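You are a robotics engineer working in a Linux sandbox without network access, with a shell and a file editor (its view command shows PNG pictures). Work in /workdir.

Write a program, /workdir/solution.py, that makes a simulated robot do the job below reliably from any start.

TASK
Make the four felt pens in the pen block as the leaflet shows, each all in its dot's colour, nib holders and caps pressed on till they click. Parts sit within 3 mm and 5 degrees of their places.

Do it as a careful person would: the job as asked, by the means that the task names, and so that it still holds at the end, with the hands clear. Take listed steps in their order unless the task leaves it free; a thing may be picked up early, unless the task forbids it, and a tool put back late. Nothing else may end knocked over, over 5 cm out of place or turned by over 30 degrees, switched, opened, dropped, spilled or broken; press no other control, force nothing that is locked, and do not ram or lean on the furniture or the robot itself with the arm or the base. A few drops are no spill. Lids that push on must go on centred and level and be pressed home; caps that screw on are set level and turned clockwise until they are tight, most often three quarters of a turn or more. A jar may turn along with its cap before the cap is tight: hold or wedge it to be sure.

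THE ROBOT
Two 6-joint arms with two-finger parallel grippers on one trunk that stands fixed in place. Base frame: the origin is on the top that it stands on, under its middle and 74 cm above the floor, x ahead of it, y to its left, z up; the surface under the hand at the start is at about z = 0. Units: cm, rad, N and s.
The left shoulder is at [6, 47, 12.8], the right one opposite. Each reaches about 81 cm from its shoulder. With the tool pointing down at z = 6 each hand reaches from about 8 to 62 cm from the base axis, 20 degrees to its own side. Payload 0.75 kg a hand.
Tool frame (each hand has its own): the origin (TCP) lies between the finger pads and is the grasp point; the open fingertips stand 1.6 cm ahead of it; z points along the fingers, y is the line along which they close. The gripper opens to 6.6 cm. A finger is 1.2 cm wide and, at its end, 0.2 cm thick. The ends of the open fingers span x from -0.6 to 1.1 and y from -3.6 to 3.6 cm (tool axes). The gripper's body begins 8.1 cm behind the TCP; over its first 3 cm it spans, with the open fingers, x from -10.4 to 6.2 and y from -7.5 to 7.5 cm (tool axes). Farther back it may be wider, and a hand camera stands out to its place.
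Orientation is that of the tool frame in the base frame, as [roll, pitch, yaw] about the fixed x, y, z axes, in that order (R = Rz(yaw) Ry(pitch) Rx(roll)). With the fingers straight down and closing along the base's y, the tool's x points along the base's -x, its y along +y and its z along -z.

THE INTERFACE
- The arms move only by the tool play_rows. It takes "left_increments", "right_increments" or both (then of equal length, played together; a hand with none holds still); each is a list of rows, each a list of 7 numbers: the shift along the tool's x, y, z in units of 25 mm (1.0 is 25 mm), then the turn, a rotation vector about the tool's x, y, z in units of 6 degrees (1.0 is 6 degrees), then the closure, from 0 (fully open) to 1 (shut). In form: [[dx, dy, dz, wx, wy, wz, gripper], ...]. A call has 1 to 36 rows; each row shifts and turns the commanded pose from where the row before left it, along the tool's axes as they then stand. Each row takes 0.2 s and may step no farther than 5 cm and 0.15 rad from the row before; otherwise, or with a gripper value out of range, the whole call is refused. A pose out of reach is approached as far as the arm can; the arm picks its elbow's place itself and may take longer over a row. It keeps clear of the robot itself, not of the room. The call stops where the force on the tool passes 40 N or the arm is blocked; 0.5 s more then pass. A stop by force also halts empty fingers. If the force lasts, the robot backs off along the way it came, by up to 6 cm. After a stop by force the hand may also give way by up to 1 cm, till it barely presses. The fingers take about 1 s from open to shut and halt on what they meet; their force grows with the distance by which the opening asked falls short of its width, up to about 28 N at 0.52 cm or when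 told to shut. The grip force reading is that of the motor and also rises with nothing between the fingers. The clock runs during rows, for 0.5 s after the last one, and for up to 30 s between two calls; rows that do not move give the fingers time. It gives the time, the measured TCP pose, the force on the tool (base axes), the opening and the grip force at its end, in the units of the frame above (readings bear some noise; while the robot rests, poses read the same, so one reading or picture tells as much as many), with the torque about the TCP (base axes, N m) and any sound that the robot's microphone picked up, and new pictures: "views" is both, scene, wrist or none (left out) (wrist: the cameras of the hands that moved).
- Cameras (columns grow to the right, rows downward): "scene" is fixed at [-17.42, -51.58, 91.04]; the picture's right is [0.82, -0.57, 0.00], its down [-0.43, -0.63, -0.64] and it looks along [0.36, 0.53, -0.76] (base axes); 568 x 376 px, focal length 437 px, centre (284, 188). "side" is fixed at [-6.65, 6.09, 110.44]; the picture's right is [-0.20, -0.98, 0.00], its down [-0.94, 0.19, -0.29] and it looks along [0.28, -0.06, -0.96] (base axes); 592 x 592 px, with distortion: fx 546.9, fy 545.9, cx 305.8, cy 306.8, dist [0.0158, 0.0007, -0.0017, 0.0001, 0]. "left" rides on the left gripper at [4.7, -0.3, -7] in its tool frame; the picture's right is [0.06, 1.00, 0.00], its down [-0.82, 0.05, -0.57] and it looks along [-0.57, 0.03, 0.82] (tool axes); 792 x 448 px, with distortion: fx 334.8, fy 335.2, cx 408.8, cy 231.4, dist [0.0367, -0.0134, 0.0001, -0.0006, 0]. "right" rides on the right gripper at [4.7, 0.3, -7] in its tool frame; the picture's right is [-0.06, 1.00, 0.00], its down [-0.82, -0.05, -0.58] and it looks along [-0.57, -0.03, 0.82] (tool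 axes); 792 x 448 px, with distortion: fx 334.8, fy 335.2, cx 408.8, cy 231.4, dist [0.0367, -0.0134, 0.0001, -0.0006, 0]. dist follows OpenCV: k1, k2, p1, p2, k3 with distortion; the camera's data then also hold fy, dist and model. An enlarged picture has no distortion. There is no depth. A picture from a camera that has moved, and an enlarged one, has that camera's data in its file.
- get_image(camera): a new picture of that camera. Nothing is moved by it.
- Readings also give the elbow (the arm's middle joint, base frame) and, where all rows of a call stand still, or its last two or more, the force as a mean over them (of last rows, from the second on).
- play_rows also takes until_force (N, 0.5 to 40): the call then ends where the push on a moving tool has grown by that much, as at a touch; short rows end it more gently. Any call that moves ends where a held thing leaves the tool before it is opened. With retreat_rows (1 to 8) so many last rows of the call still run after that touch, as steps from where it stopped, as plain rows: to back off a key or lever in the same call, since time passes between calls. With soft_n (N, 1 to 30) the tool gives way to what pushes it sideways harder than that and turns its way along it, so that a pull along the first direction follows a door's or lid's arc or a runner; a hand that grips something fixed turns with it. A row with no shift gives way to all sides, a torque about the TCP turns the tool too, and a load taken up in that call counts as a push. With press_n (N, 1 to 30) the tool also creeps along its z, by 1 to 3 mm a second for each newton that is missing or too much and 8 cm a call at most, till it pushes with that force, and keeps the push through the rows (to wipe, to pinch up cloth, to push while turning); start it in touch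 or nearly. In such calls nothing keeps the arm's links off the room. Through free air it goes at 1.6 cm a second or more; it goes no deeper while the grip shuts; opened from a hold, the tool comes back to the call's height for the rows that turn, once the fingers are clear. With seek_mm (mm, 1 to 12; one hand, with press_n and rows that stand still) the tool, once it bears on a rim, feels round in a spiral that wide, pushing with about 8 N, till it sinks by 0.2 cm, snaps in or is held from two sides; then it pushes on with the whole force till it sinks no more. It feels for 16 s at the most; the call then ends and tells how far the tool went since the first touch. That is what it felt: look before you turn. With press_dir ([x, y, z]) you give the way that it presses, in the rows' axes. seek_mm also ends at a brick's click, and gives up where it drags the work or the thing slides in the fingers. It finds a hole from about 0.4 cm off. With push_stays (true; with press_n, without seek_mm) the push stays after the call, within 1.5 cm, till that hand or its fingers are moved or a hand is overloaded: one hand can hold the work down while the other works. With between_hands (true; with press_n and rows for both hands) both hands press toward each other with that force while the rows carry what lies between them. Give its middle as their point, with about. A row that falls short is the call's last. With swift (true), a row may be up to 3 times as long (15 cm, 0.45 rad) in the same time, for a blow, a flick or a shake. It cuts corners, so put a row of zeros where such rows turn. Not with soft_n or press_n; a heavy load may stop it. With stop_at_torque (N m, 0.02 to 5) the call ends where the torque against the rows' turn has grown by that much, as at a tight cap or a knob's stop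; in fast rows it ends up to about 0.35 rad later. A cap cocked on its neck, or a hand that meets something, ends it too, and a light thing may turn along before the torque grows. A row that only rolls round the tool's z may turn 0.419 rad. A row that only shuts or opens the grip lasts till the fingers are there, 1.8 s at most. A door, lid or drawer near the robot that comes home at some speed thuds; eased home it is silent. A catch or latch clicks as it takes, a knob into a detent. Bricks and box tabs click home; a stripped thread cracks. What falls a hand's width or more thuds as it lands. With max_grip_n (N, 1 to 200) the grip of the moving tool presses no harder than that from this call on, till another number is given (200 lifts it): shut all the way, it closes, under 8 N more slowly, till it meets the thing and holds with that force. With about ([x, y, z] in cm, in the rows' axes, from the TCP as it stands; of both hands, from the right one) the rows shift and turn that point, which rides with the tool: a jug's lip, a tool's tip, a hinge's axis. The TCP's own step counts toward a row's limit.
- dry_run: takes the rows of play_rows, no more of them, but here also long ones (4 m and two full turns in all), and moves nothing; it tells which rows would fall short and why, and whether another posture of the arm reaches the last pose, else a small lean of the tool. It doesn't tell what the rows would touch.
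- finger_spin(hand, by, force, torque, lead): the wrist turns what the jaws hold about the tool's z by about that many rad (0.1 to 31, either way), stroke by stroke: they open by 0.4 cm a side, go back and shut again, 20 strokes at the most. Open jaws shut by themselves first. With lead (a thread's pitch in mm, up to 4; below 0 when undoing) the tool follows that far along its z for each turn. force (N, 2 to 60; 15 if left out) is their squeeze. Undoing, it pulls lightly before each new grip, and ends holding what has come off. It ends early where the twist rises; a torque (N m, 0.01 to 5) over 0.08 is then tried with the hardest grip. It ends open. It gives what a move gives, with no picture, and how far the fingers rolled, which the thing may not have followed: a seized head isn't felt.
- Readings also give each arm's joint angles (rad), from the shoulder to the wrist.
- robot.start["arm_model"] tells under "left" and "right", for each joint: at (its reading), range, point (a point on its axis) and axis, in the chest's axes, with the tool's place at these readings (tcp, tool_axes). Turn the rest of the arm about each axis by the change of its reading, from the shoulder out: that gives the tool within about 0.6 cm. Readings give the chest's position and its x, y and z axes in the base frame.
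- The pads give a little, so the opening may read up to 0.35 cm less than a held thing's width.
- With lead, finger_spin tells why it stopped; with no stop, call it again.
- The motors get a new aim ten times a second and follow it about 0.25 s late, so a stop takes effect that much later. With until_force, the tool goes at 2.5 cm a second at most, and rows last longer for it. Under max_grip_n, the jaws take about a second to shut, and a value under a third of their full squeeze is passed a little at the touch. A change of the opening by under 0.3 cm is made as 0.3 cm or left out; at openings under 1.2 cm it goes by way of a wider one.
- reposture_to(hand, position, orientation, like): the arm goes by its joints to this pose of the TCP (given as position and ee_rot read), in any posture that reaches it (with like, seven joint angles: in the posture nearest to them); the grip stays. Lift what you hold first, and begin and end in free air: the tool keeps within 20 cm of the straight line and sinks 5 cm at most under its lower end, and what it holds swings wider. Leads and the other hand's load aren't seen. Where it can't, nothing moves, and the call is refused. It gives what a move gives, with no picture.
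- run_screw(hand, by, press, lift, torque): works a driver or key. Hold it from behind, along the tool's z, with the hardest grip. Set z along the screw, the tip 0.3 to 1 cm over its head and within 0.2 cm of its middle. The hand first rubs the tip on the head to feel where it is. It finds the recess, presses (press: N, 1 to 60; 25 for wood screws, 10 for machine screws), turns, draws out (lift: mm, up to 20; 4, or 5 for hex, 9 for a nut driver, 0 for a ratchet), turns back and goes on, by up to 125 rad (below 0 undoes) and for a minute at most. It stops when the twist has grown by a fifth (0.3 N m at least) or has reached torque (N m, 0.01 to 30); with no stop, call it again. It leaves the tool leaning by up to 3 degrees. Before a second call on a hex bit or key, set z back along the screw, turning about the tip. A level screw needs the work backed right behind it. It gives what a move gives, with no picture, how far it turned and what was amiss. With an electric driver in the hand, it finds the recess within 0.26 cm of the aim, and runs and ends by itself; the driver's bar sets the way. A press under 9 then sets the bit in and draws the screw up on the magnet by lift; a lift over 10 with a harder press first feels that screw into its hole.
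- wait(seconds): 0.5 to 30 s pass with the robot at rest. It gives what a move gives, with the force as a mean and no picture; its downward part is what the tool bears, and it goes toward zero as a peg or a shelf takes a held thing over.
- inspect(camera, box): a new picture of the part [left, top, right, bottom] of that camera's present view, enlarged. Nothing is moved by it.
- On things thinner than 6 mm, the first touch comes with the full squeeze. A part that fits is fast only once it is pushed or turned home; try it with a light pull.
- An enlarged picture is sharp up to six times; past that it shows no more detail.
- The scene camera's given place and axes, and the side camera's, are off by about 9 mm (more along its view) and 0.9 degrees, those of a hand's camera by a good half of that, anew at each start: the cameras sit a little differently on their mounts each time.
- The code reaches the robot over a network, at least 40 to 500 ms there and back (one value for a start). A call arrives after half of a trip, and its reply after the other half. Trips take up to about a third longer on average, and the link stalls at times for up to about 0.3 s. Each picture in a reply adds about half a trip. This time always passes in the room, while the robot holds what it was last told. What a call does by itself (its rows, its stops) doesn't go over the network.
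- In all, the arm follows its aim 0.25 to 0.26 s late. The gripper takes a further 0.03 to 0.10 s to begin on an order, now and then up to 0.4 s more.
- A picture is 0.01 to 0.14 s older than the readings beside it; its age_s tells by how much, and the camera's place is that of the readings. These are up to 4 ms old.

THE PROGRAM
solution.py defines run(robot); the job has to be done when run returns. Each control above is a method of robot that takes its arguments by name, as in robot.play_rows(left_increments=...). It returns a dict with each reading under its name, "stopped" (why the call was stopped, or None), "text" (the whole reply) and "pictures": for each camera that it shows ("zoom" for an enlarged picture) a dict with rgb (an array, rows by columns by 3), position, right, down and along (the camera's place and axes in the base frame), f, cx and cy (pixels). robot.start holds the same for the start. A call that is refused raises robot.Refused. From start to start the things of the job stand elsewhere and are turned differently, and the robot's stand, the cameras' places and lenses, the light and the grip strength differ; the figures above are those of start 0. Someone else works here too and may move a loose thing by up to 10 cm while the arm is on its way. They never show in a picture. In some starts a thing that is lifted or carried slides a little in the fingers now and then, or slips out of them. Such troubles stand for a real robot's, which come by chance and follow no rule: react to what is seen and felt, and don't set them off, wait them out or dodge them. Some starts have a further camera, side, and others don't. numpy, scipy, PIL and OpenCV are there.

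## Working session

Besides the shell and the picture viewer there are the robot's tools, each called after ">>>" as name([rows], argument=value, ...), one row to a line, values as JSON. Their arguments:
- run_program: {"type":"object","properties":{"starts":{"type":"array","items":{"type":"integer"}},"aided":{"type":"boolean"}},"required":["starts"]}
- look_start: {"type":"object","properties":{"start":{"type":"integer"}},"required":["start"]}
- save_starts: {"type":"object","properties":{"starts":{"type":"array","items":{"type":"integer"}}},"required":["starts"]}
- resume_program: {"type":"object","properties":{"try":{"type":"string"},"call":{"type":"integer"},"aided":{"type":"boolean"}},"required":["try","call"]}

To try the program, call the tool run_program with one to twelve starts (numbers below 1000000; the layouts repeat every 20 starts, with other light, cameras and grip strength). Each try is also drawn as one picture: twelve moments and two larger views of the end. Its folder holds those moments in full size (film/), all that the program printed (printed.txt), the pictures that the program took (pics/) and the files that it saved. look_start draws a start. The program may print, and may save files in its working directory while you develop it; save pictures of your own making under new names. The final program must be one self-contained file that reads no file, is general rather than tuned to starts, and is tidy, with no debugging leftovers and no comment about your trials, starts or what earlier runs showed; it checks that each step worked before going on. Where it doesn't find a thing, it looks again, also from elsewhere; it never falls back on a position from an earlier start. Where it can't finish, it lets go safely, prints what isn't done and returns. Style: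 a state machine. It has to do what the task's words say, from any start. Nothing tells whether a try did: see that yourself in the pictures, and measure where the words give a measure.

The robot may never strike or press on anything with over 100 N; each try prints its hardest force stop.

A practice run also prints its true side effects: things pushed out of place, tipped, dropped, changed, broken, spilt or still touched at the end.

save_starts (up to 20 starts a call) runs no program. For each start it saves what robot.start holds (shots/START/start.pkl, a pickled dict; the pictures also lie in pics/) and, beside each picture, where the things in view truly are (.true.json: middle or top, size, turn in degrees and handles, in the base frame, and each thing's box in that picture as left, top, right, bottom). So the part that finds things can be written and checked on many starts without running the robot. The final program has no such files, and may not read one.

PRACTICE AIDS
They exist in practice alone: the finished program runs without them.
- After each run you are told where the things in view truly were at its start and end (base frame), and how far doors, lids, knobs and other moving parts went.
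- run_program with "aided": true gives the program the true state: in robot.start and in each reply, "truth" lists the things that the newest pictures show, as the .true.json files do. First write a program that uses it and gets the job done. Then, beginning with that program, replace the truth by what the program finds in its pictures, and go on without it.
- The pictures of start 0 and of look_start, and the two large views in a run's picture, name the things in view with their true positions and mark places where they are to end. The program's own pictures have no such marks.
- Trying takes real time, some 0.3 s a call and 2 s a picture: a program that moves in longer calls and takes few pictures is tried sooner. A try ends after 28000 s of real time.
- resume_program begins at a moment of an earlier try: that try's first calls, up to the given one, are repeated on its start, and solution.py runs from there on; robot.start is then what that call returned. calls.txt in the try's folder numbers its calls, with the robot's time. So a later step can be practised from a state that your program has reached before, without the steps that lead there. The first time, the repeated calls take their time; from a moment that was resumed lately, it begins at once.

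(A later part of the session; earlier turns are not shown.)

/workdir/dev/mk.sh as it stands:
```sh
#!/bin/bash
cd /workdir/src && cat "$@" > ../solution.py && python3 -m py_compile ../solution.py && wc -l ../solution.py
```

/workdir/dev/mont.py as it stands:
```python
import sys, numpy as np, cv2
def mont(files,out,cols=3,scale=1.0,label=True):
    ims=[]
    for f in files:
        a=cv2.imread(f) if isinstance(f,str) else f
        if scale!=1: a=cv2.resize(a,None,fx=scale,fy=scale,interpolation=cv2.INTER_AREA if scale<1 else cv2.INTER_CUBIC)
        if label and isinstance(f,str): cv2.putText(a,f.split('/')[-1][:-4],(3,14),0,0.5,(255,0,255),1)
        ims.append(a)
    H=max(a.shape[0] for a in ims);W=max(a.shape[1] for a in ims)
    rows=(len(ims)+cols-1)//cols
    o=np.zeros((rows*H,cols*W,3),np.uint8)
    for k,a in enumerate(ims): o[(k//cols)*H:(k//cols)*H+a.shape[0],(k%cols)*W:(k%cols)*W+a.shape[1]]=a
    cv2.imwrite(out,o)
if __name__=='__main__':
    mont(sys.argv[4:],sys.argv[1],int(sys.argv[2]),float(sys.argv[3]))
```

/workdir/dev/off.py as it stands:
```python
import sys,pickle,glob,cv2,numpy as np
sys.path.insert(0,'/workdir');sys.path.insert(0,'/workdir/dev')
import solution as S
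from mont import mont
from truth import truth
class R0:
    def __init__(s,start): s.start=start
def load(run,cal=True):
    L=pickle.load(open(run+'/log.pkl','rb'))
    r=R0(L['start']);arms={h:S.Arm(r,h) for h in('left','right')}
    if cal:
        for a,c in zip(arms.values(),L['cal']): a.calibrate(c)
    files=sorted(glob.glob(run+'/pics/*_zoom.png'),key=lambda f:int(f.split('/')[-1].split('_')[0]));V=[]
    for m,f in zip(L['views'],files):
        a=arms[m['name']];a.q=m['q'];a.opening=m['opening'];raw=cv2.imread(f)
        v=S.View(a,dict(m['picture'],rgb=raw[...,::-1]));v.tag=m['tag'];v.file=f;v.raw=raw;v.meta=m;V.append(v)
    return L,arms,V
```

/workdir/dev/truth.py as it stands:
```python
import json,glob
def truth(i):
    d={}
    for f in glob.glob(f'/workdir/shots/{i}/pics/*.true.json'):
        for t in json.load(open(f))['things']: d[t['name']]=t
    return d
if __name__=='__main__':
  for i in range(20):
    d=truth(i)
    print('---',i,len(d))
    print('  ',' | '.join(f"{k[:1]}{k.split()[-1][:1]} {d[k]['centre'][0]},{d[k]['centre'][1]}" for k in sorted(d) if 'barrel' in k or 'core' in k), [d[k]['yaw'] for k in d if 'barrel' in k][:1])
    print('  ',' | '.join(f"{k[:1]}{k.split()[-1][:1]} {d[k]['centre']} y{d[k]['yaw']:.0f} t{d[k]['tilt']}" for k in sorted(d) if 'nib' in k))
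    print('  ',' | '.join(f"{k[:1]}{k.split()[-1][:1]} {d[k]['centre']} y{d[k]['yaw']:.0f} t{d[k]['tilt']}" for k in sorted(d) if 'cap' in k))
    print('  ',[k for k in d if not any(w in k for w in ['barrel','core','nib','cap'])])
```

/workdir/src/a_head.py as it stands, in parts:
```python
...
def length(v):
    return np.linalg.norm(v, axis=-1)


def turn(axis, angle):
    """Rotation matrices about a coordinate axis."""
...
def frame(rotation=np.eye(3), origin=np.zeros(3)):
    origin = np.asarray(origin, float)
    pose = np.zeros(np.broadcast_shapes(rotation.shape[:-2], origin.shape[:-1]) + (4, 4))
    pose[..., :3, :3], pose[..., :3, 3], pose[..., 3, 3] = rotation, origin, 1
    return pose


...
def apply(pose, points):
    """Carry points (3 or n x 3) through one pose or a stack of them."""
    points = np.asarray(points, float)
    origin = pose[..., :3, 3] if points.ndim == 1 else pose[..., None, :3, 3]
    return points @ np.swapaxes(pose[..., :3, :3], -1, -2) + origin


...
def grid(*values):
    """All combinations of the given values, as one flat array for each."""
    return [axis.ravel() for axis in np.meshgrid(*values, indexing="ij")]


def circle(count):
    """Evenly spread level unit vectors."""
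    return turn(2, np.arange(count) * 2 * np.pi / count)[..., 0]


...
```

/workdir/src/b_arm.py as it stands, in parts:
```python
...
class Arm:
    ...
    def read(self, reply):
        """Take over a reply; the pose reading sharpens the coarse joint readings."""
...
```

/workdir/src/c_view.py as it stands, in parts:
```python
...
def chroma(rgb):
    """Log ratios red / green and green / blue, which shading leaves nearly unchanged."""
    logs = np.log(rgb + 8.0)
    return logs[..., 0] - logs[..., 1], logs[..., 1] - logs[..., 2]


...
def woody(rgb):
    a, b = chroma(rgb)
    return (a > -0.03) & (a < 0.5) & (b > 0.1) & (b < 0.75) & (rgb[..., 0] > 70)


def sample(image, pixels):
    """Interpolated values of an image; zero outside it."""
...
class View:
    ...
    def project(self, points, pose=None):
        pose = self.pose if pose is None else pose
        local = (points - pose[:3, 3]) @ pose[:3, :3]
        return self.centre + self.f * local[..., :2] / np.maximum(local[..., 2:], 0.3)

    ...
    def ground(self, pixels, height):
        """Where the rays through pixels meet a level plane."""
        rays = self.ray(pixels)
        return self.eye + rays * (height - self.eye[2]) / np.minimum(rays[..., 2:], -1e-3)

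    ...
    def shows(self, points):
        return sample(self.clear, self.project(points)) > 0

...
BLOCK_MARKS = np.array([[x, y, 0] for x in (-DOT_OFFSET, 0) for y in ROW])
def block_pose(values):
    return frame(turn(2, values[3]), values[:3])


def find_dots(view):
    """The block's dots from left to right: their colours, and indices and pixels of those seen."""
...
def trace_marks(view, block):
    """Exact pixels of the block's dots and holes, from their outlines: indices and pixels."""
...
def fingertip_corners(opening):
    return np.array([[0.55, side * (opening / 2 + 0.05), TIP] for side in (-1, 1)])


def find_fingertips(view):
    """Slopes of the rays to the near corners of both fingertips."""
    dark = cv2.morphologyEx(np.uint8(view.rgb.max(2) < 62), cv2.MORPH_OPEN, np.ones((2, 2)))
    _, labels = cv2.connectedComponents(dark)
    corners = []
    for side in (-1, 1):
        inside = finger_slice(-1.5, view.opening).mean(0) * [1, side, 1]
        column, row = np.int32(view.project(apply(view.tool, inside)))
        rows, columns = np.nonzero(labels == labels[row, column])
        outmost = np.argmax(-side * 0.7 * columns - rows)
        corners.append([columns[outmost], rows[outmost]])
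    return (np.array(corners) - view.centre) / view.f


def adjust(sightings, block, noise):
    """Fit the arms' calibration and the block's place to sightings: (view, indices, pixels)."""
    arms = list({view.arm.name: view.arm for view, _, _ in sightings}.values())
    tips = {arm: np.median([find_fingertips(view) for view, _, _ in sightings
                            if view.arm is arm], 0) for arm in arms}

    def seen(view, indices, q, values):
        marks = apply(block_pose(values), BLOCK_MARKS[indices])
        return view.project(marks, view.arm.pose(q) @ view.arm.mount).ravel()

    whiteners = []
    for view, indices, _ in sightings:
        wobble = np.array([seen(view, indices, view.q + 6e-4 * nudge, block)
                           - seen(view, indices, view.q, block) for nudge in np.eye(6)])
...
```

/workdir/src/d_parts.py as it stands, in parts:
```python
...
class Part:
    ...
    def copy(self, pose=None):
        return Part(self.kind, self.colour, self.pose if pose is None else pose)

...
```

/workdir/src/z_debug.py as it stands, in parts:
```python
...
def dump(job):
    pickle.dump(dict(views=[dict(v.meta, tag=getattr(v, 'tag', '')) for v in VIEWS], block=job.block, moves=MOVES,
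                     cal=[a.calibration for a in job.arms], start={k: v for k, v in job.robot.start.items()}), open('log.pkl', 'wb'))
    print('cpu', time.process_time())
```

View /workdir/viz/m.png

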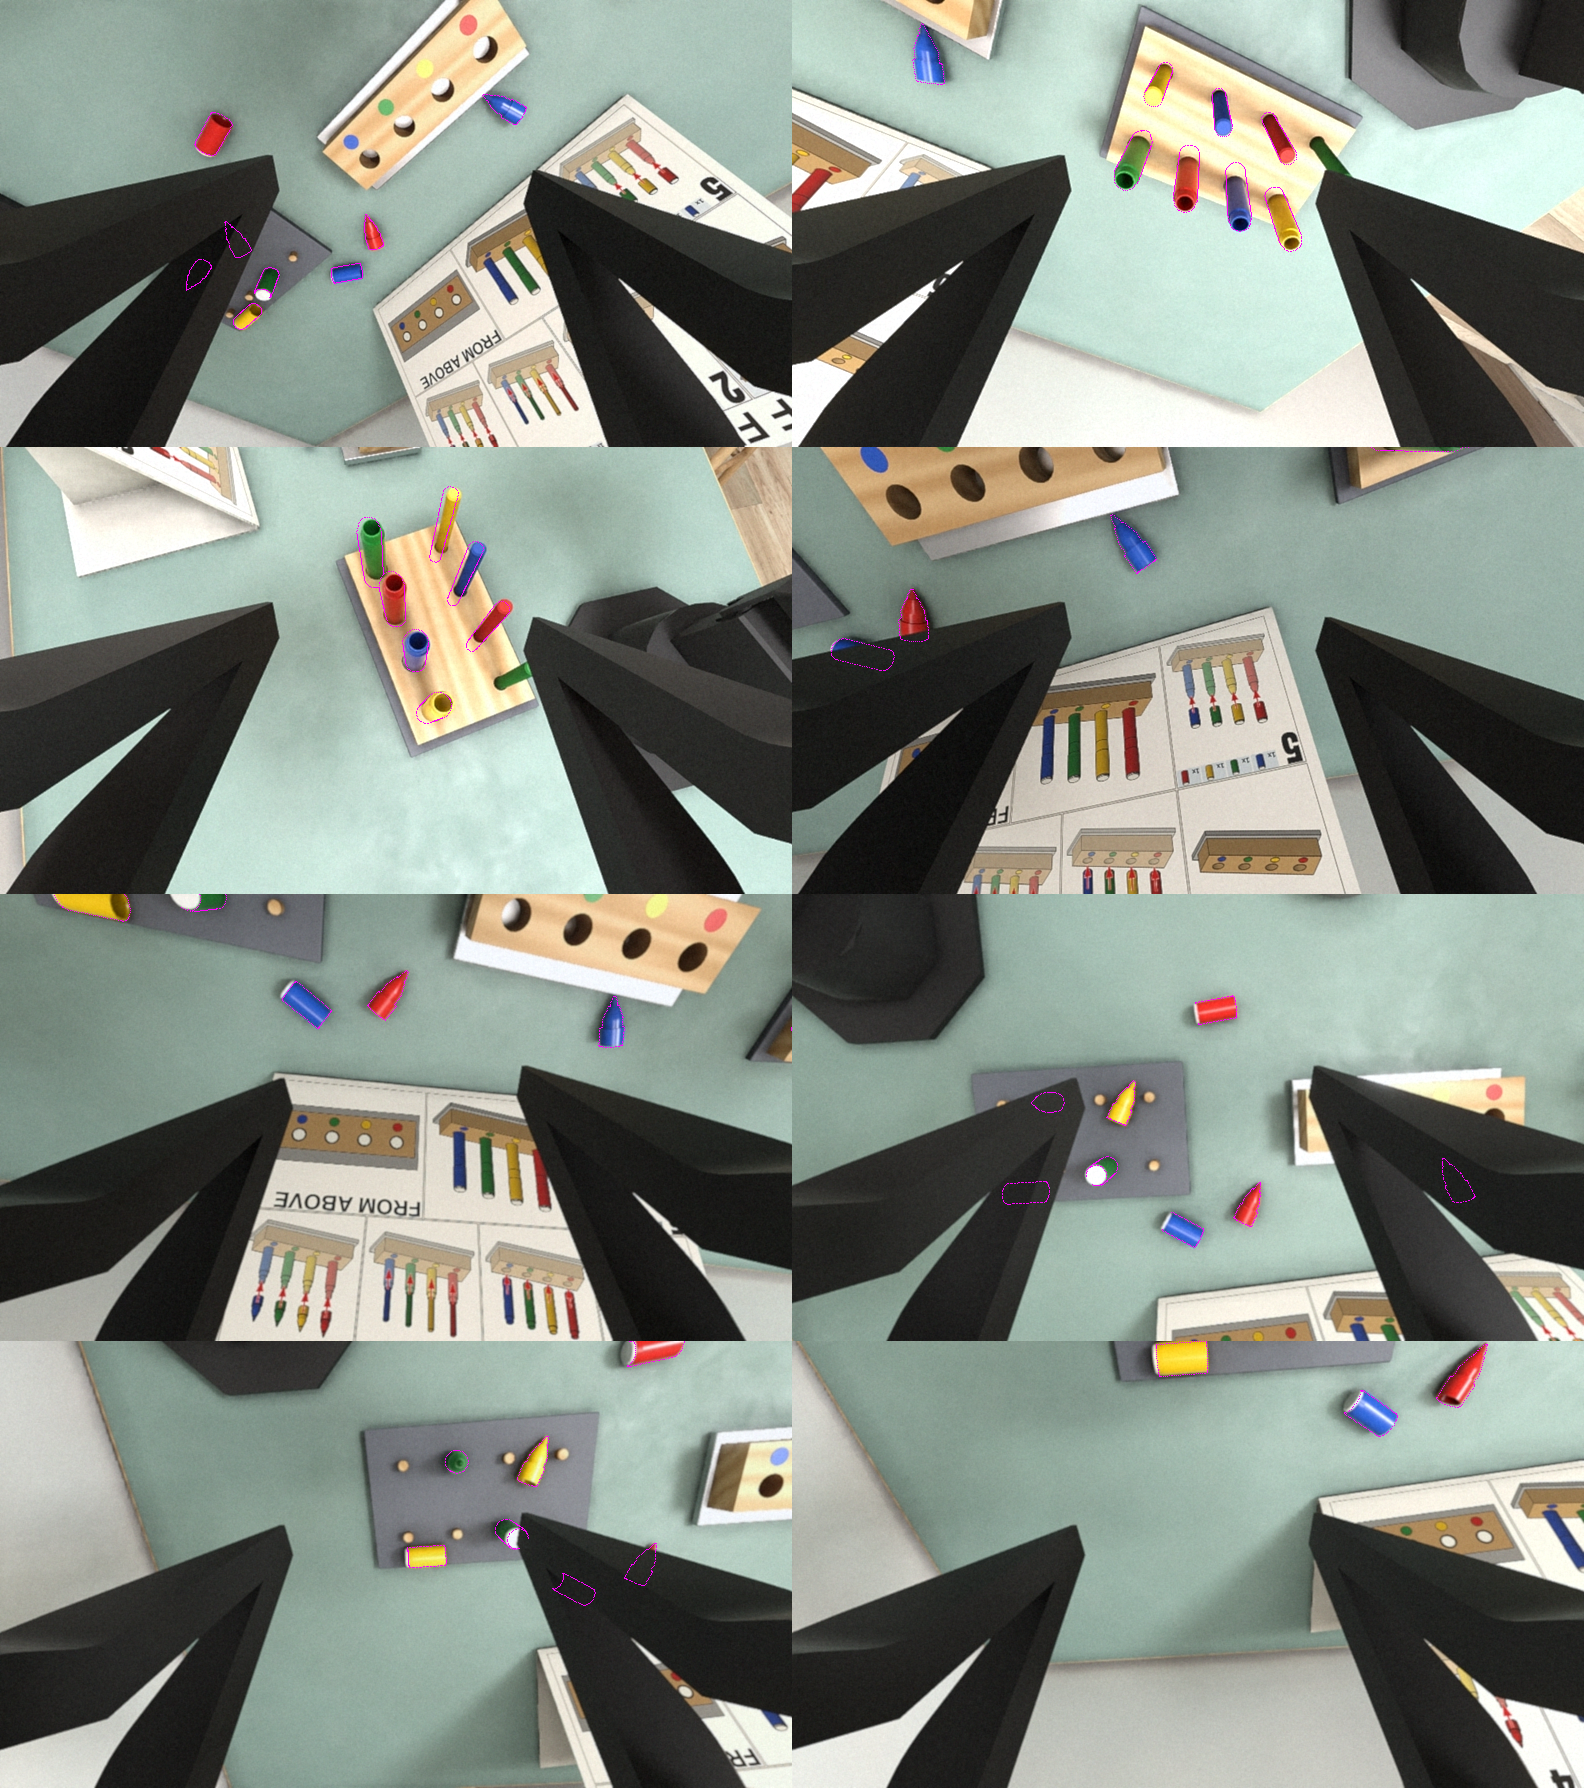

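```bash
cd /workdir; cat > dev/t3.py <<'E'
from off import *
ims=[]
for i in range(20):
  for h in ('left','right'):
    if h=='left' and i%4: continue
    rgb=cv2.GaussianBlur(cv2.imread(f'/workdir/shots/{i}/pics/000_{h}.png')[...,::-1].astype(np.float32),(0,0),1.5)
    a,b=S.chroma(rgb)
    im=cv2.applyColorMap(np.uint8(np.clip(-a/0.4,0,1)*255),cv2.COLORMAP_JET)
    ims.append(np.hstack([np.uint8(rgb[...,::-1]),im]))
mont(ims,'/workdir/viz/m.png',3,0.36)
E
cd dev; python3 t3.py
```

```text
(no output)
```

View /workdir/viz/m.png

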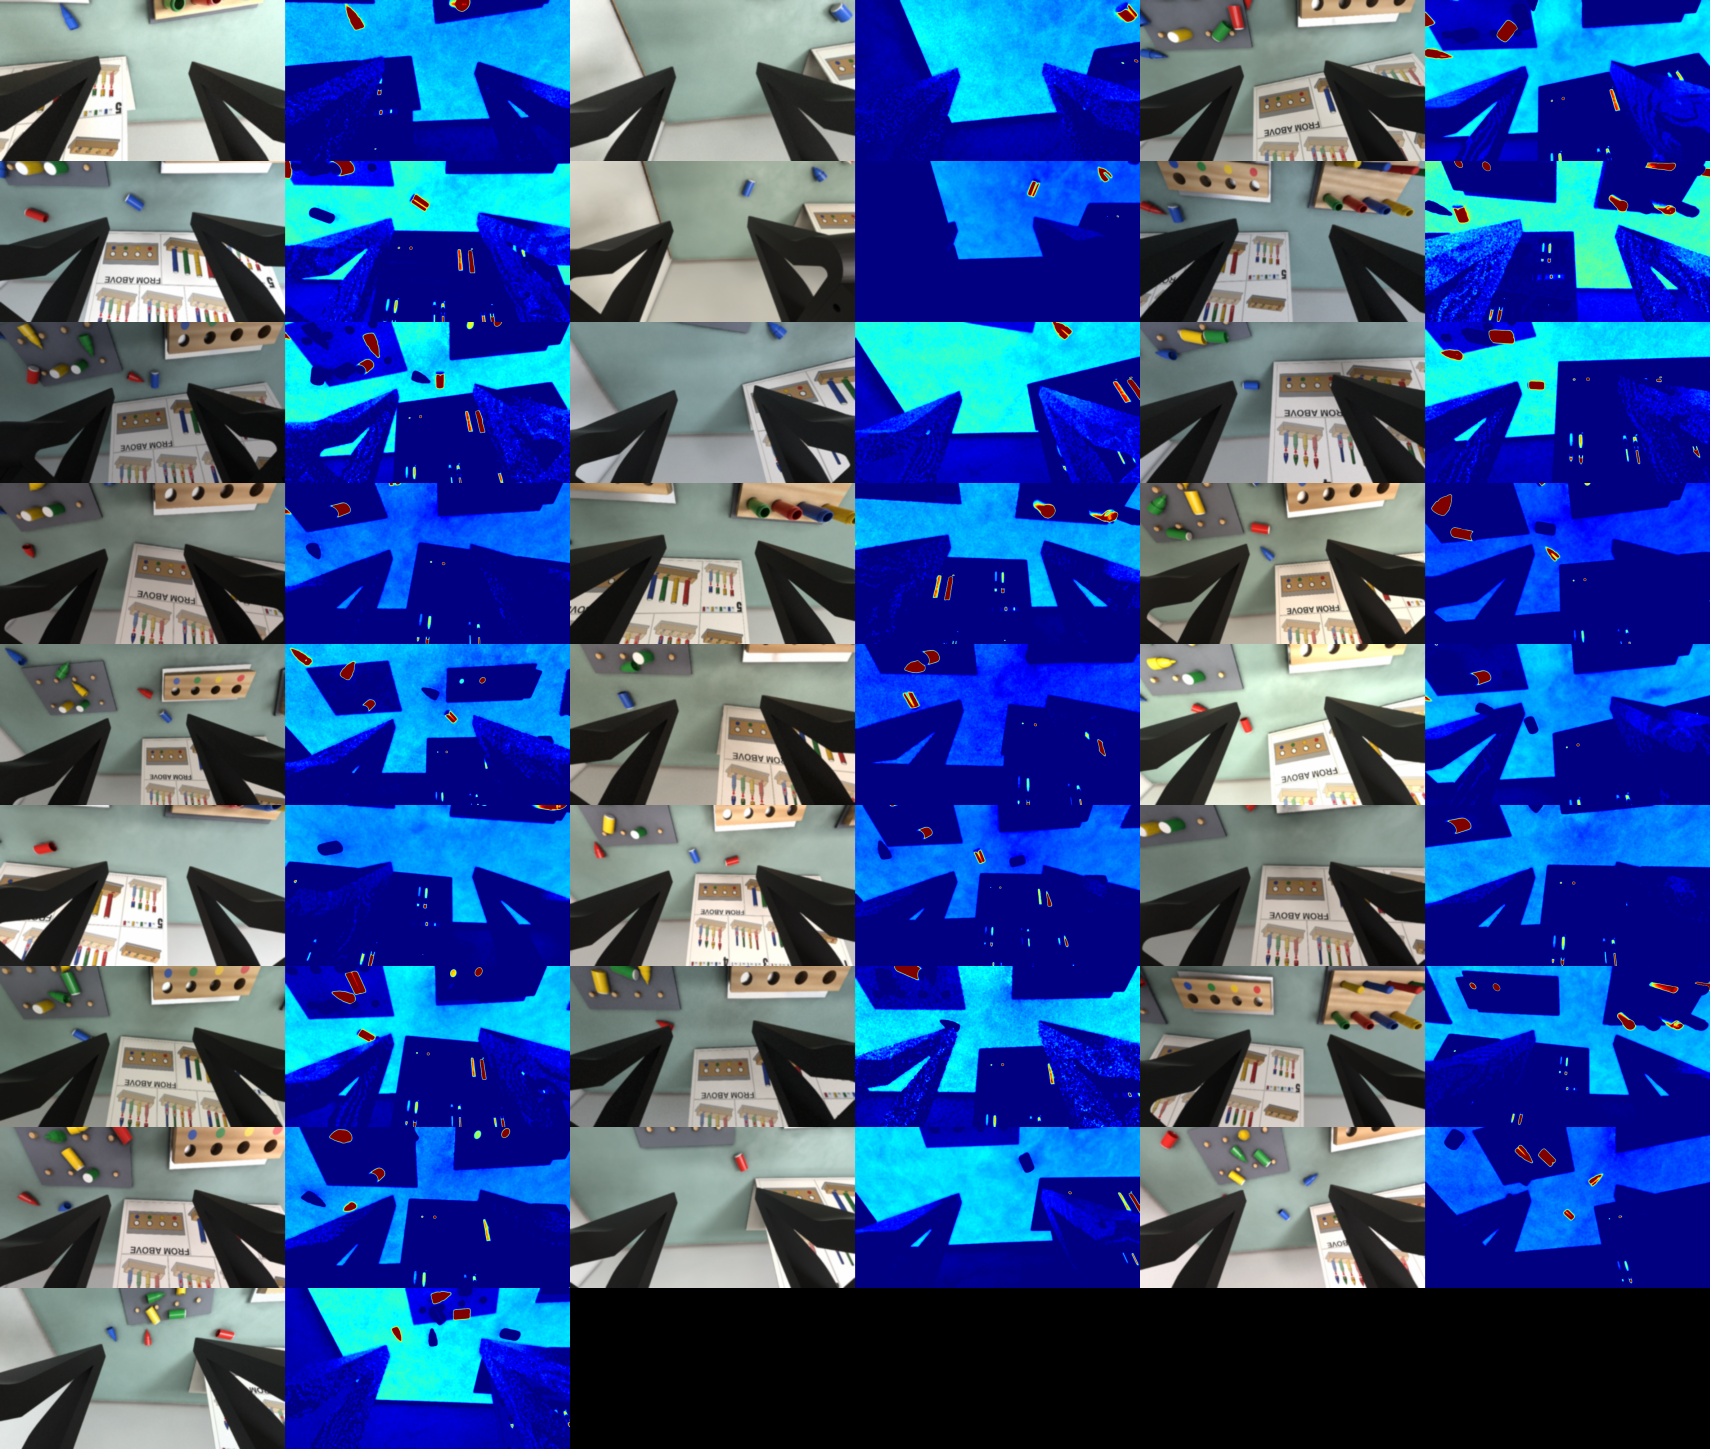

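```bash
cd /workdir; cat > src/e2_room.py <<'E'


# ---------------------------------------------------------------- the room

class Chart:
    """A map of the table from several views: 1 where a test holds, -1 where not, 0 unseen."""

    CELL = 0.25
    X, Y = np.arange(-5, 90, CELL), np.arange(-105, 75, CELL)

    def __init__(self, views, height, test, any_view):
        points = np.stack(np.meshgrid(self.X, self.Y, height), -1)[:, :, 0]
        votes, count = np.zeros((2,) + points.shape[:2], np.float32)
        for view in views:
            shown = view.shows(points) & (length(points - view.eye) < 75)
            vote = shown * sample(np.float32(test(view)), view.project(points))
            votes = np.maximum(votes, vote) if any_view else votes + vote
            count += shown
        share = votes if any_view else votes / np.maximum(count, 1)
        self.values = cv2.GaussianBlur((2 * share - 1) * (count > 0), (0, 0), 1.0)

    def at(self, points):
        return sample(self.values, (points[..., :2] - [self.X[0], self.Y[0]]) / self.CELL)

    def place(self, inside, outside, guess, spans, step):
        """Level pose near (x, y, yaw) that puts some marks where the test holds, others not."""
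        for steps in (np.array([step, step, step / 16]), np.array([step, step, step / 16]) / 4):
            x, y, yaw = grid(*[middle + np.arange(-span, span + 1e-6, pace)
                               for middle, span, pace in zip(guess, spans, steps)])
            poses = frame(turn(2, yaw), np.c_[x, y, 0 * x])
            scores = self.at(apply(poses, inside)).mean(1) - self.at(apply(poses, outside)).mean(1)
            best = np.argmax(scores)
            guess, spans = (x[best], y[best], yaw[best]), steps
        return np.array(guess), scores[best] / 2


def level_pose(place):
    return frame(turn(2, place[2]), [place[0], place[1], 0])


def border(half_x, half_y):
    """Points round a level rectangle."""
    x, y = grid(np.linspace(-half_x, half_x, 8), np.linspace(-half_y, half_y, 12))
    return np.c_[x, y, 0 * x][(np.abs(x) == half_x) | (np.abs(y) == half_y)]


def table_chart(views):
    """Where the bare, greenish table top shows; each camera has its own colour cast."""
    def greenness(view):
        return cv2.GaussianBlur(-chroma(view.rgb)[0], (0, 0), 1.0)

    usual = {}
    for view in views:
        values = greenness(view)[view.clear > 0]
        usual.setdefault(view.arm, []).append(np.percentile(values[values < 0.3], 72))
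    return Chart(views, 0.0, lambda view: np.abs(greenness(view) - 0.04
                                                 - np.median(usual[view.arm])) < 0.09, True)
E
dev/mk.sh a_head.py b_arm.py c_view.py d_parts.py e_world.py e2_room.py
cat > dev/t4.py <<'E'
from off import *
import time
ims=[]
for run in ['009_start0','009_start6','009_start13','009_start31','008_start19']:
    L,arms,V=load('/workdir/runs/'+run)
    t=time.time();C=S.table_chart(V)
    P=S.Chart(V,2.0,lambda v:S.woody(v.rgb),False);print(time.time()-t)
    im=np.uint8(np.dstack([C.values*127+128]*3))
    im[P.values>0]=(0,128,255)
    for x in range(0,90,10): cv2.line(im,(int((x+5)*4),0),(int((x+5)*4),720),(255,0,0),1)
    for y in range(-100,75,10): cv2.line(im,(0,int((y+105)*4)),(8,int((y+105)*4)),(255,0,0),1)
    ims.append(im[::-1])
mont(ims,'/workdir/viz/m.png',5,1.0)
E
cd dev; python3 t4.py
```

```text
975 ../solution.py
1.5778071880340576
1.1528851985931396
1.123816728591919
1.0372090339660645
0.9965493679046631
```

View /workdir/viz/m.png

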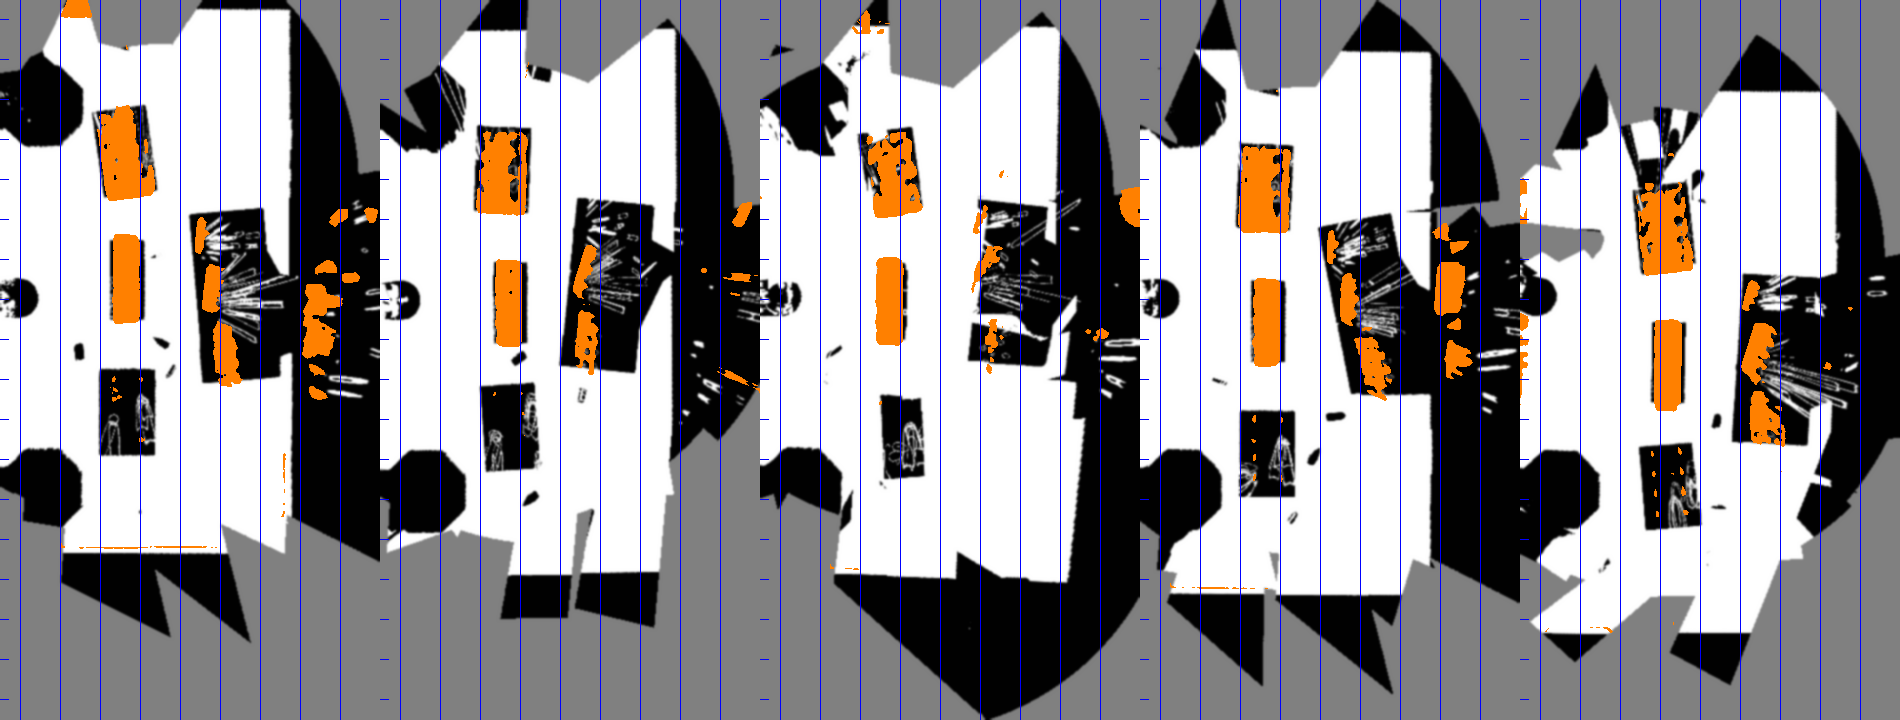

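```bash
cd /workdir; cat > dev/t5.py <<'E'
from off import *
np.set_printoptions(precision=3,suppress=True,linewidth=200)
L,arms,V=load('/workdir/runs/'+sys.argv[1])
print(L['cal'])
ims=[]
for v in V:
    if v.tag!='cal' or v.arm.name!=sys.argv[2]: continue
    im=v.raw.copy();d=S.find_dots(v)
    for x in v.project(S.apply(S.block_pose(L['block']),S.BLOCK_MARKS)): cv2.circle(im,tuple(np.int32(x+.5)),3,(255,0,255))
    if d:
        for x in d[2]: cv2.drawMarker(im,tuple(np.int32(x)),(0,0,0),0,9)
    for x in S.find_fingertips(v)*v.f+v.centre: cv2.circle(im,tuple(np.int32(x+.5)),3,(0,0,255))
    for x in v.project(S.apply(v.tool,S.fingertip_corners(6.59))): cv2.circle(im,tuple(np.int32(x+.5)),2,(0,255,255))
    print(d and d[:2]);ims.append(im)
mont(ims,'/workdir/viz/m.png',3,0.7)
E
cd dev; python3 t5.py 009_start13 right; head -c 900 ../runs/009_start13/printed.txt;  grep -a "\[" ../runs/009_start13/printed.txt | grep -av "^left\|^right" | cut -c1-250
```

```text
[array([ 0.02 , -0.027,  0.012, -0.035, -0.015, -0.001,  0.001,  0.   , -0.301,  0.151, -1.26 , -0.003,  0.006, -0.006]), array([ 0.01 , -0.052, -0.054, -0.082, -0.037,  1.442,  0.001,  0.015, -3.956,  5.959,  5.606,  0.077,  0.887, -1.148])]
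(['red', 'yellow', 'green', 'blue'], [0, 1, 2, 3])
(['red', 'yellow', 'green', 'blue'], [0, 2, 3])
(['red', 'yellow', 'green', 'blue'], [0, 1, 2, 3])
(['red', 'yellow', 'green', 'blue'], [0, 1, 2, 3])
(['red', 'yellow', 'green', 'blue'], [0, 1, 2, 3])
(['red', 'yellow', 'green', 'blue'], [0, 2, 3])
(['red', 'yellow', 'green', 'blue'], [0, 1, 2, 3])
(['red', 'yellow', 'green', 'blue'], [0, 1, 2, 3])
['red', 'yellow', 'green', 'blue'] [28.584  0.519  4.    -0.039]
[0, 1, 2, 3] [0, 1, 2, 3] [0, 1, 2, 3] [0, 1, 2, 3] [0, 1, 2, 3] [0, 1, 2, 3] [0, 1, 2, 3] [0, 1, 2, 3] left 0.75 [0, 0, -2] [ 0.1 -0.5  3.2] [-0.3  0.2 -0.1] [-0.6  0.6 -1.6]
left 0.74 [0.2, 0, -2] [ 0.2  0.  -0.3] [-0.   0.4  1.1] [0.2 0.3 1.1]
left 0.76 [0.2, 0.2, -2] [ 0.9 -0.3 -0.1] [-0.   0.9 -0.5] [0.4 0.3 0.1]
left 0.75 [0, 0.2, -2] [ 1.1 -0.  -0.9] [-0.4 -0.8 -0.7] [ 0.6 -0.2 -0.8]
left 0.71 [0, 0, -1] [-0.1 -0.2 -0.1] [-0.6  0.4  1.5] [-0.9 -0.4 -0.3]
left 0.74 [0, 0.3, -1] [-1.4 -1.1  0.2] [-1.1 -0.3  0.3] [0.1 0.3 0.1]
left 0.81 [0, 0.3, -3] [ 1.2 -0.5  3.7] [ 0.2  1.2 -3.1] [0.5 0.3 1.4]
left 1.66 [0, 0, -2] [ 0.4 -0.1  1.1] [-0.8 -0.2 -0.7] [-0.   0.2 -0.3]
left 1.65 [0.2, 0, -2] [-0.6  1.1 -1.3] [-0.4  0.6 -0.7] [-0.8 -0.   0. ]
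left 1.65 [0.2, 0.2, -2] [-0.7  0.  -0.6] [-0.7  0.1 -0.5] [ 0.4 -0.9  1.1]
left ['red', 'yellow', 'green', 'blue'] [28.584  0.519  4.    -0.039]
[0, 1, 2, 3] [0, 1, 2, 3] [0, 1, 2, 3] [0, 1, 2, 3] [0, 1, 2, 3] [0, 1, 2, 3] [0, 1, 2, 3] [0, 1, 2, 3] left 0.75 [0, 0, -2] [ 0.1 -0.5  3.2] [-0.3  0.2 -0.1] [-0.6  0.6 -1.6]
[0, 1, 2, 3] [0, 2, 3] [0, 1, 2, 3] [0, 1, 2, 3] [0, 1, 2, 3] [0, 2, 3] [0, 1, 2, 3] [0, 1, 2, 3] right 0.78 [0, 0, -2] [-1.1 -2.9 -3.9] [0.6 1.  1.9] [0.6 1.1 0.4]
[27.924 -0.168  4.201 -0.017] 1.0422046475262405 [8, 8, 8, 8, 8, 8, 8, 8, 2, 2, 8, 6, 7, 8, 7, 8]
```

View /workdir/viz/m.png

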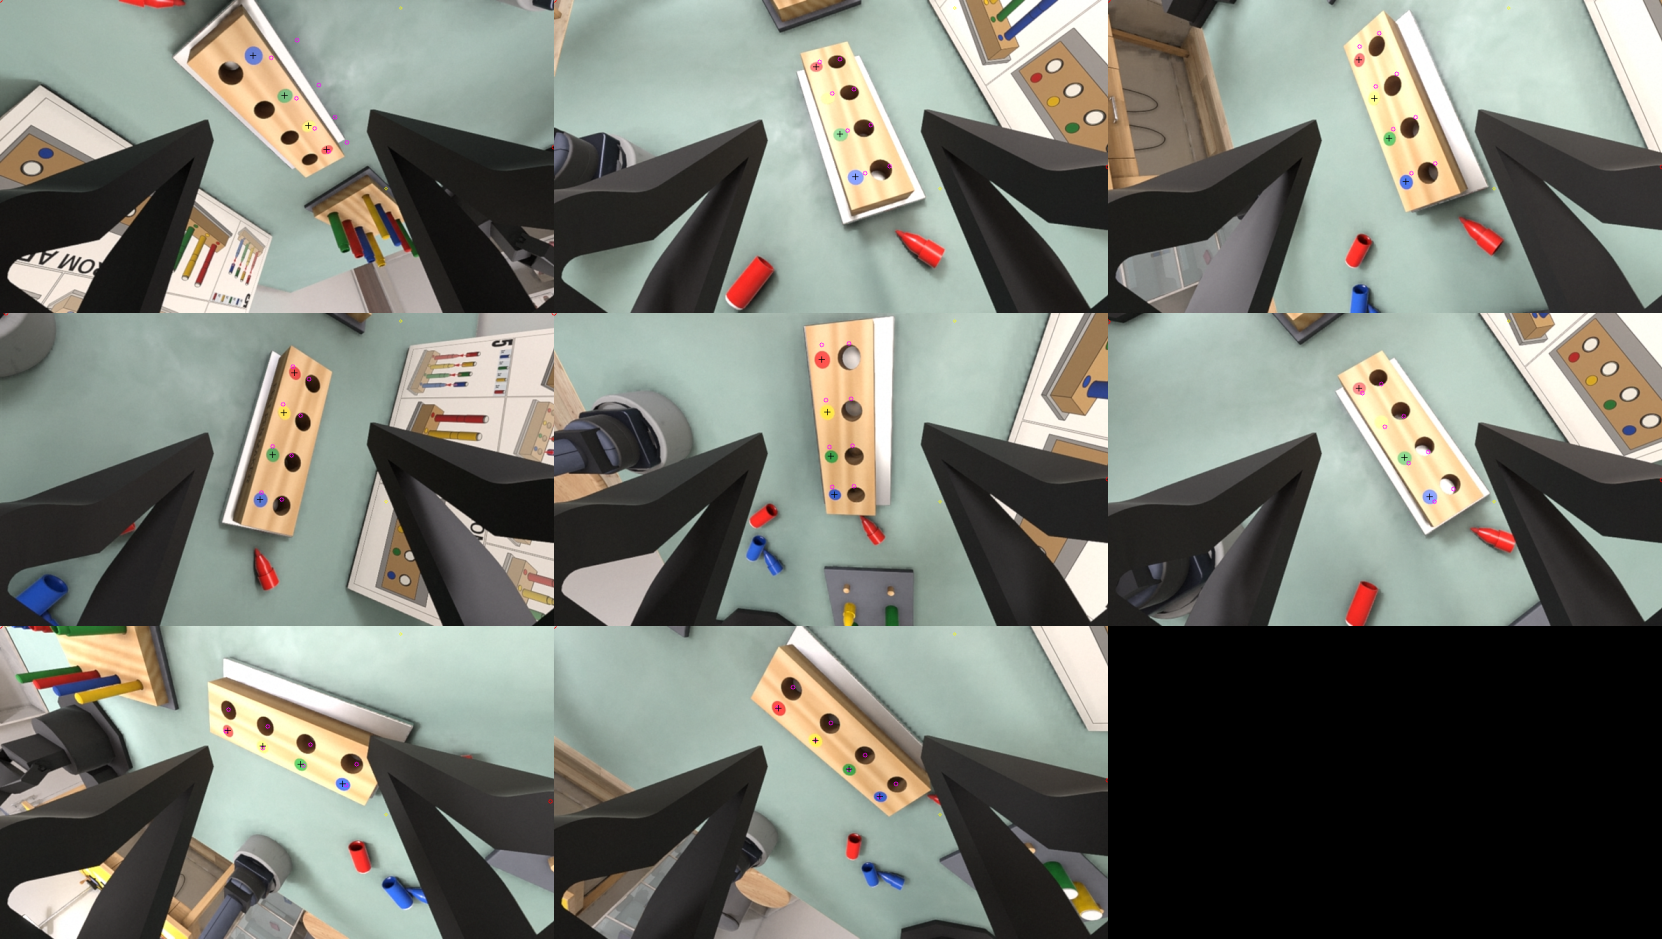

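```bash
cd /workdir; python3 - <<'E'
s=open('src/c_view.py').read()
a=s.index('def find_fingertips');b=s.index('def adjust')
s=s[:a]+'''def find_fingertips(views):
    """Slopes of the rays to the near corners of both fingertips, which all views share."""
    view = views[0]
    grey = np.median([view.rgb.mean(2) for view in views], 0)
    dark = grey < (np.median(grey[view.clear == 0]) + np.median(grey[view.clear > 0])) / 2
    dark = cv2.morphologyEx(np.uint8(dark), cv2.MORPH_OPEN, np.ones((3, 3)))
    pixels = np.argwhere(dark)[:, ::-1]
    corners = []
    for side, corner in zip((-1, 1), fingertip_corners(view.opening)):
        near = pixels[length(pixels - view.project(apply(view.tool, corner))) < 55]
        corners.append(near[np.argmax(near @ [-0.7 * side, -1])] + [-0.5 * side, -0.5])
    return (np.array(corners) - view.centre) / view.f


'''+s[b:]
s=s.replace('''    tips = {arm: np.median([find_fingertips(view) for view, _, _ in sightings
                            if view.arm is arm], 0) for arm in arms}
''','''    tips = {arm: find_fingertips([view for view, _, _ in sightings if view.arm is arm])
            for arm in arms}
''')
open('src/c_view.py','w').write(s)
E
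dev/mk.sh a_head.py b_arm.py c_view.py d_parts.py e_world.py e2_room.py
cat > dev/t6.py <<'E'
from off import *
np.set_printoptions(precision=3,suppress=True,linewidth=200)
from scipy.optimize import least_squares
for run in ['009_start0','009_start6','009_start13','009_start31','008_start19','008_start11']:
    L,arms,V=load('/workdir/runs/'+run,False)
    C=[v for v in V if v.tag=='cal']
    s=[(v,*d[1:]) for v in C for d in [S.find_dots(v)] if d]
    b,e=S.adjust(s,L['block'],1.0)
    fine=[(v,*S.trace_marks(v,S.block_pose(b))) for v in C];fine=[f for f in fine if len(f[1])>3]
    b,e2=S.adjust(fine,b,.15)
    print(run,len(s),[len(f[1]) for f in fine],b,round(e,2),round(e2,2))
    for a in arms.values():
        print('  ',a.name,a.calibration*np.r_[[1e3]*8,[10]*3,[1e3]*3],a.mount[:3,3],a.given_mount[:3,3])
        r=[(v.ground(p,b[2])-S.apply(S.block_pose(b),S.BLOCK_MARKS[i])).mean(0)[:2]*10 for v,i,p in fine if v.arm is a]
        print('     mm',*np.round(r,1))
    L['cal']=[a.calibration for a in arms.values()];L['block']=b;L['fine']=[(V.index(v),i,p) for v,i,p in fine]
    pickle.dump(L,open('/workdir/runs/'+run+'/log.pkl','wb'))
E
cd dev; python3 t6.py
```

```text
975 ../solution.py
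009_start0 16 [8, 8, 7, 7, 8, 8, 8, 8, 8, 8, 8, 7, 8, 6, 7, 8] [27.2    4.789  4.066 -0.002] 0.19 0.43
   left [-12.599   3.893   1.637  53.222  16.403  26.45   -0.128   0.37    0.48   -0.046   6.753   2.353  -2.765   1.502] [ 4.31  -0.095 -6.469] [ 4.69  -0.166 -7.025]
     mm [0.2 0.2] [-0.2 -0.3] [ 0.3 -0. ] [ 0.4 -0.3] [-0.7  0.5] [-0.1 -0.6] [-0.3  0.8] [0.1 0.1]
   right [-28.285  -3.813  -4.842  73.375  29.625 -43.286  -0.036  -0.034   0.148  -3.236  -2.212   1.195  10.191   2.314] [ 5.025  0.332 -6.98 ] [ 4.635  0.294 -6.984]
     mm [-0.1  0.1] [ 0.1 -0. ] [-0.2 -0.2] [ 0.1 -0.2] [ 0.1 -0.1] [-0. -0.] [-0.3  0.4] [ 0.2 -0. ]
009_start6 14 [8, 8, 8, 8, 8, 6, 8, 7, 7, 8, 8, 8, 8, 8] [27.868 -0.63   4.063  0.003] 0.21 0.46
   left [ -0.127   4.712 -13.738   0.491  -5.394 -43.042  -0.304   0.221   4.432  -4.383   4.006  -0.068   3.344  -4.082] [ 4.996  0.122 -6.387] [ 4.843 -0.313 -6.966]
     mm [ 0.  -0.1] [-0.1 -0.2] [0.1 0.2] [0.2 0.2] [-0.   0.1] [ 0.2 -0. ] [-0.5 -0.5] [0.2 0.3]
   right [ 36.69   14.216  -6.719 -89.753 -42.739  98.761  -0.277   0.523   1.399   1.899  13.23    0.063   3.576   8.064] [ 3.843  0.438 -6.019] [ 4.766  0.353 -6.992]
     mm [0.5 1.9] [-1.1 -0.3] [ 0.5 -0.2] [-0.1  0.3] [ 0.4 -1. ] [0.1 0.2]
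009_start13 16 [8, 8, 8, 8, 8, 8, 8, 8, 8, 7, 8, 8, 8, 8, 8, 8] [27.878 -0.572  4.021  0.003] 0.16 0.42
   left [ 15.782  -8.456   3.724 -35.361 -19.42  -29.035   0.012   0.487  -2.334   1.532 -11.115  -0.631  -3.365  -5.485] [ 5.07  -0.479 -7.98 ] [ 4.572 -0.215 -6.982]
     mm [ 0.1 -0.2] [-0.1  0.6] [-0.  -0.5] [0.1 0.3] [-0.1 -0.1] [0.2 0.2] [-0.1  0.1] [-0.  -0.4]
   right [ 10.522   3.558  -5.273 -31.714 -20.15   21.75   -0.086   0.395  -1.051   0.929  -4.221  -5.106   0.038   2.939] [ 4.82   0.109 -7.367] [ 4.648  0.204 -6.968]
     mm [0.1 0.2] [-0.1 -0.3] [ 0.1 -0.4] [0.2 0.3] [ 0.1 -0.1] [-0.1  0.4] [-0.3 -0.4] [0.1 0.1]
009_start31 16 [8, 8, 7, 8, 8, 8, 8, 8, 8, 8, 7, 8, 8, 8, 8, 8] [27.416 -5.547  4.034 -0.007] 0.2 0.45
   left [ 10.603  -4.813   9.201 -25.607  -3.207   4.579  -0.099  -0.039   0.14   -0.205  -9.483   2.689  -2.719  -1.743] [ 5.27  -0.212 -7.775] [ 4.707 -0.194 -7.012]
     mm [ 0.5 -0.4] [ 0.1 -0.3] [-0.3  1.1] [-0.5 -0.9] [0.4 0. ] [ 0. -0.] [-0.2  0.7] [ 0.1 -0.2]
   right [-25.275  -4.375  -0.789  42.579  19.551   9.474   0.082   0.591  -1.162  -4.059   0.733   3.725  -0.794   1.898] [ 4.937  0.186 -6.718] [ 4.641  0.284 -7.012]
     mm [ 0.1 -0.4] [0.4 1.3] [-0.3 -0.2] [-0.1 -0.1] [0.  0.1] [0.3 0. ] [-0.2 -0. ] [-0.2 -0.1]
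008_start19 14 [8, 8, 8, 8, 8, 8, 6, 8, 7, 6, 7, 8, 8, 8] [ 32.121 -15.906   4.006  -0.014] 0.26 0.62
   left [-15.75    6.56   -0.326  14.749 -27.209  31.528  -0.551   0.635  -0.724   6.365  -0.567   1.531   2.698   4.704] [ 4.346 -0.223 -7.425] [ 4.839 -0.181 -7.013]
     mm [-0.1  0.6] [-0.6 -1.4] [0.6 1.1] [-0.1 -0.4] [-1.  -0.8] [ 0.5 -0.4] [0.7 0.3] [-0.   0.4]
   right [ 27.928  14.85   -4.618 -99.5    13.676  10.157  -0.964   0.407  -2.728   4.45    6.461  -5.773   6.184   8.126] [ 3.947  0.067 -6.69 ] [ 4.665  0.384 -6.964]
     mm [-0.1  0.2] [ 0.4 -1. ] [ 0. -0.] [-0.3  1.1] [-0.2 -0.1] [0.1 0.1]
008_start11 12 [8, 7, 8, 8, 8, 6, 8, 8, 8, 8, 7, 7] [27.582 -5.45   4.082 -0.008] 0.25 0.35
   left [ 14.31   -6.758   9.512 -26.096  -2.686  -3.867   0.147  -0.084   0.178  -6.29    1.318  -6.316   9.34    4.955] [ 5.041 -0.251 -6.523] [ 4.601 -0.242 -6.992]
     mm [-0.  0.] [ 0.3 -0.4] [0.  0.5] [ 0.4 -0.2] [-0.5 -0.2] [0.  0.7] [ 0. -0.] [-0.2 -0.2]
   right [-23.748   2.06  -10.61   39.7    22.669  12.63   -0.016   0.098   5.092   3.276   2.781  -0.445  -1.169   0.01 ] [ 4.233  0.724 -6.96 ] [ 4.691  0.242 -7.001]
     mm [-0.2  0.2] [ 0.3 -0.5] [-0.   0.2] [-0.1  0. ]
```

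```bash
cd /workdir; cat > dev/t7.py <<'E'
from off import *
ims=[]
for run in ['009_start0','009_start6','009_start13','009_start31','008_start19','008_start11']:
    L,arms,V=load('/workdir/runs/'+run)
    for v in V:
        if (v.tag=='cal' or v is V[0]) and not S.find_dots(v):
            im=v.raw.copy();cv2.putText(im,run+v.arm.name,(5,20),0,.7,(255,0,255),2)
            for x in v.project(S.apply(S.block_pose(L['block']),S.BLOCK_MARKS)): cv2.circle(im,tuple(np.int32(x+.5)),3,(255,0,255))
            ims.append(im)
print(len(ims))
mont(ims,'/workdir/viz/m.png',3,0.7)
E
cd dev; python3 t7.py
```

```text
4
```

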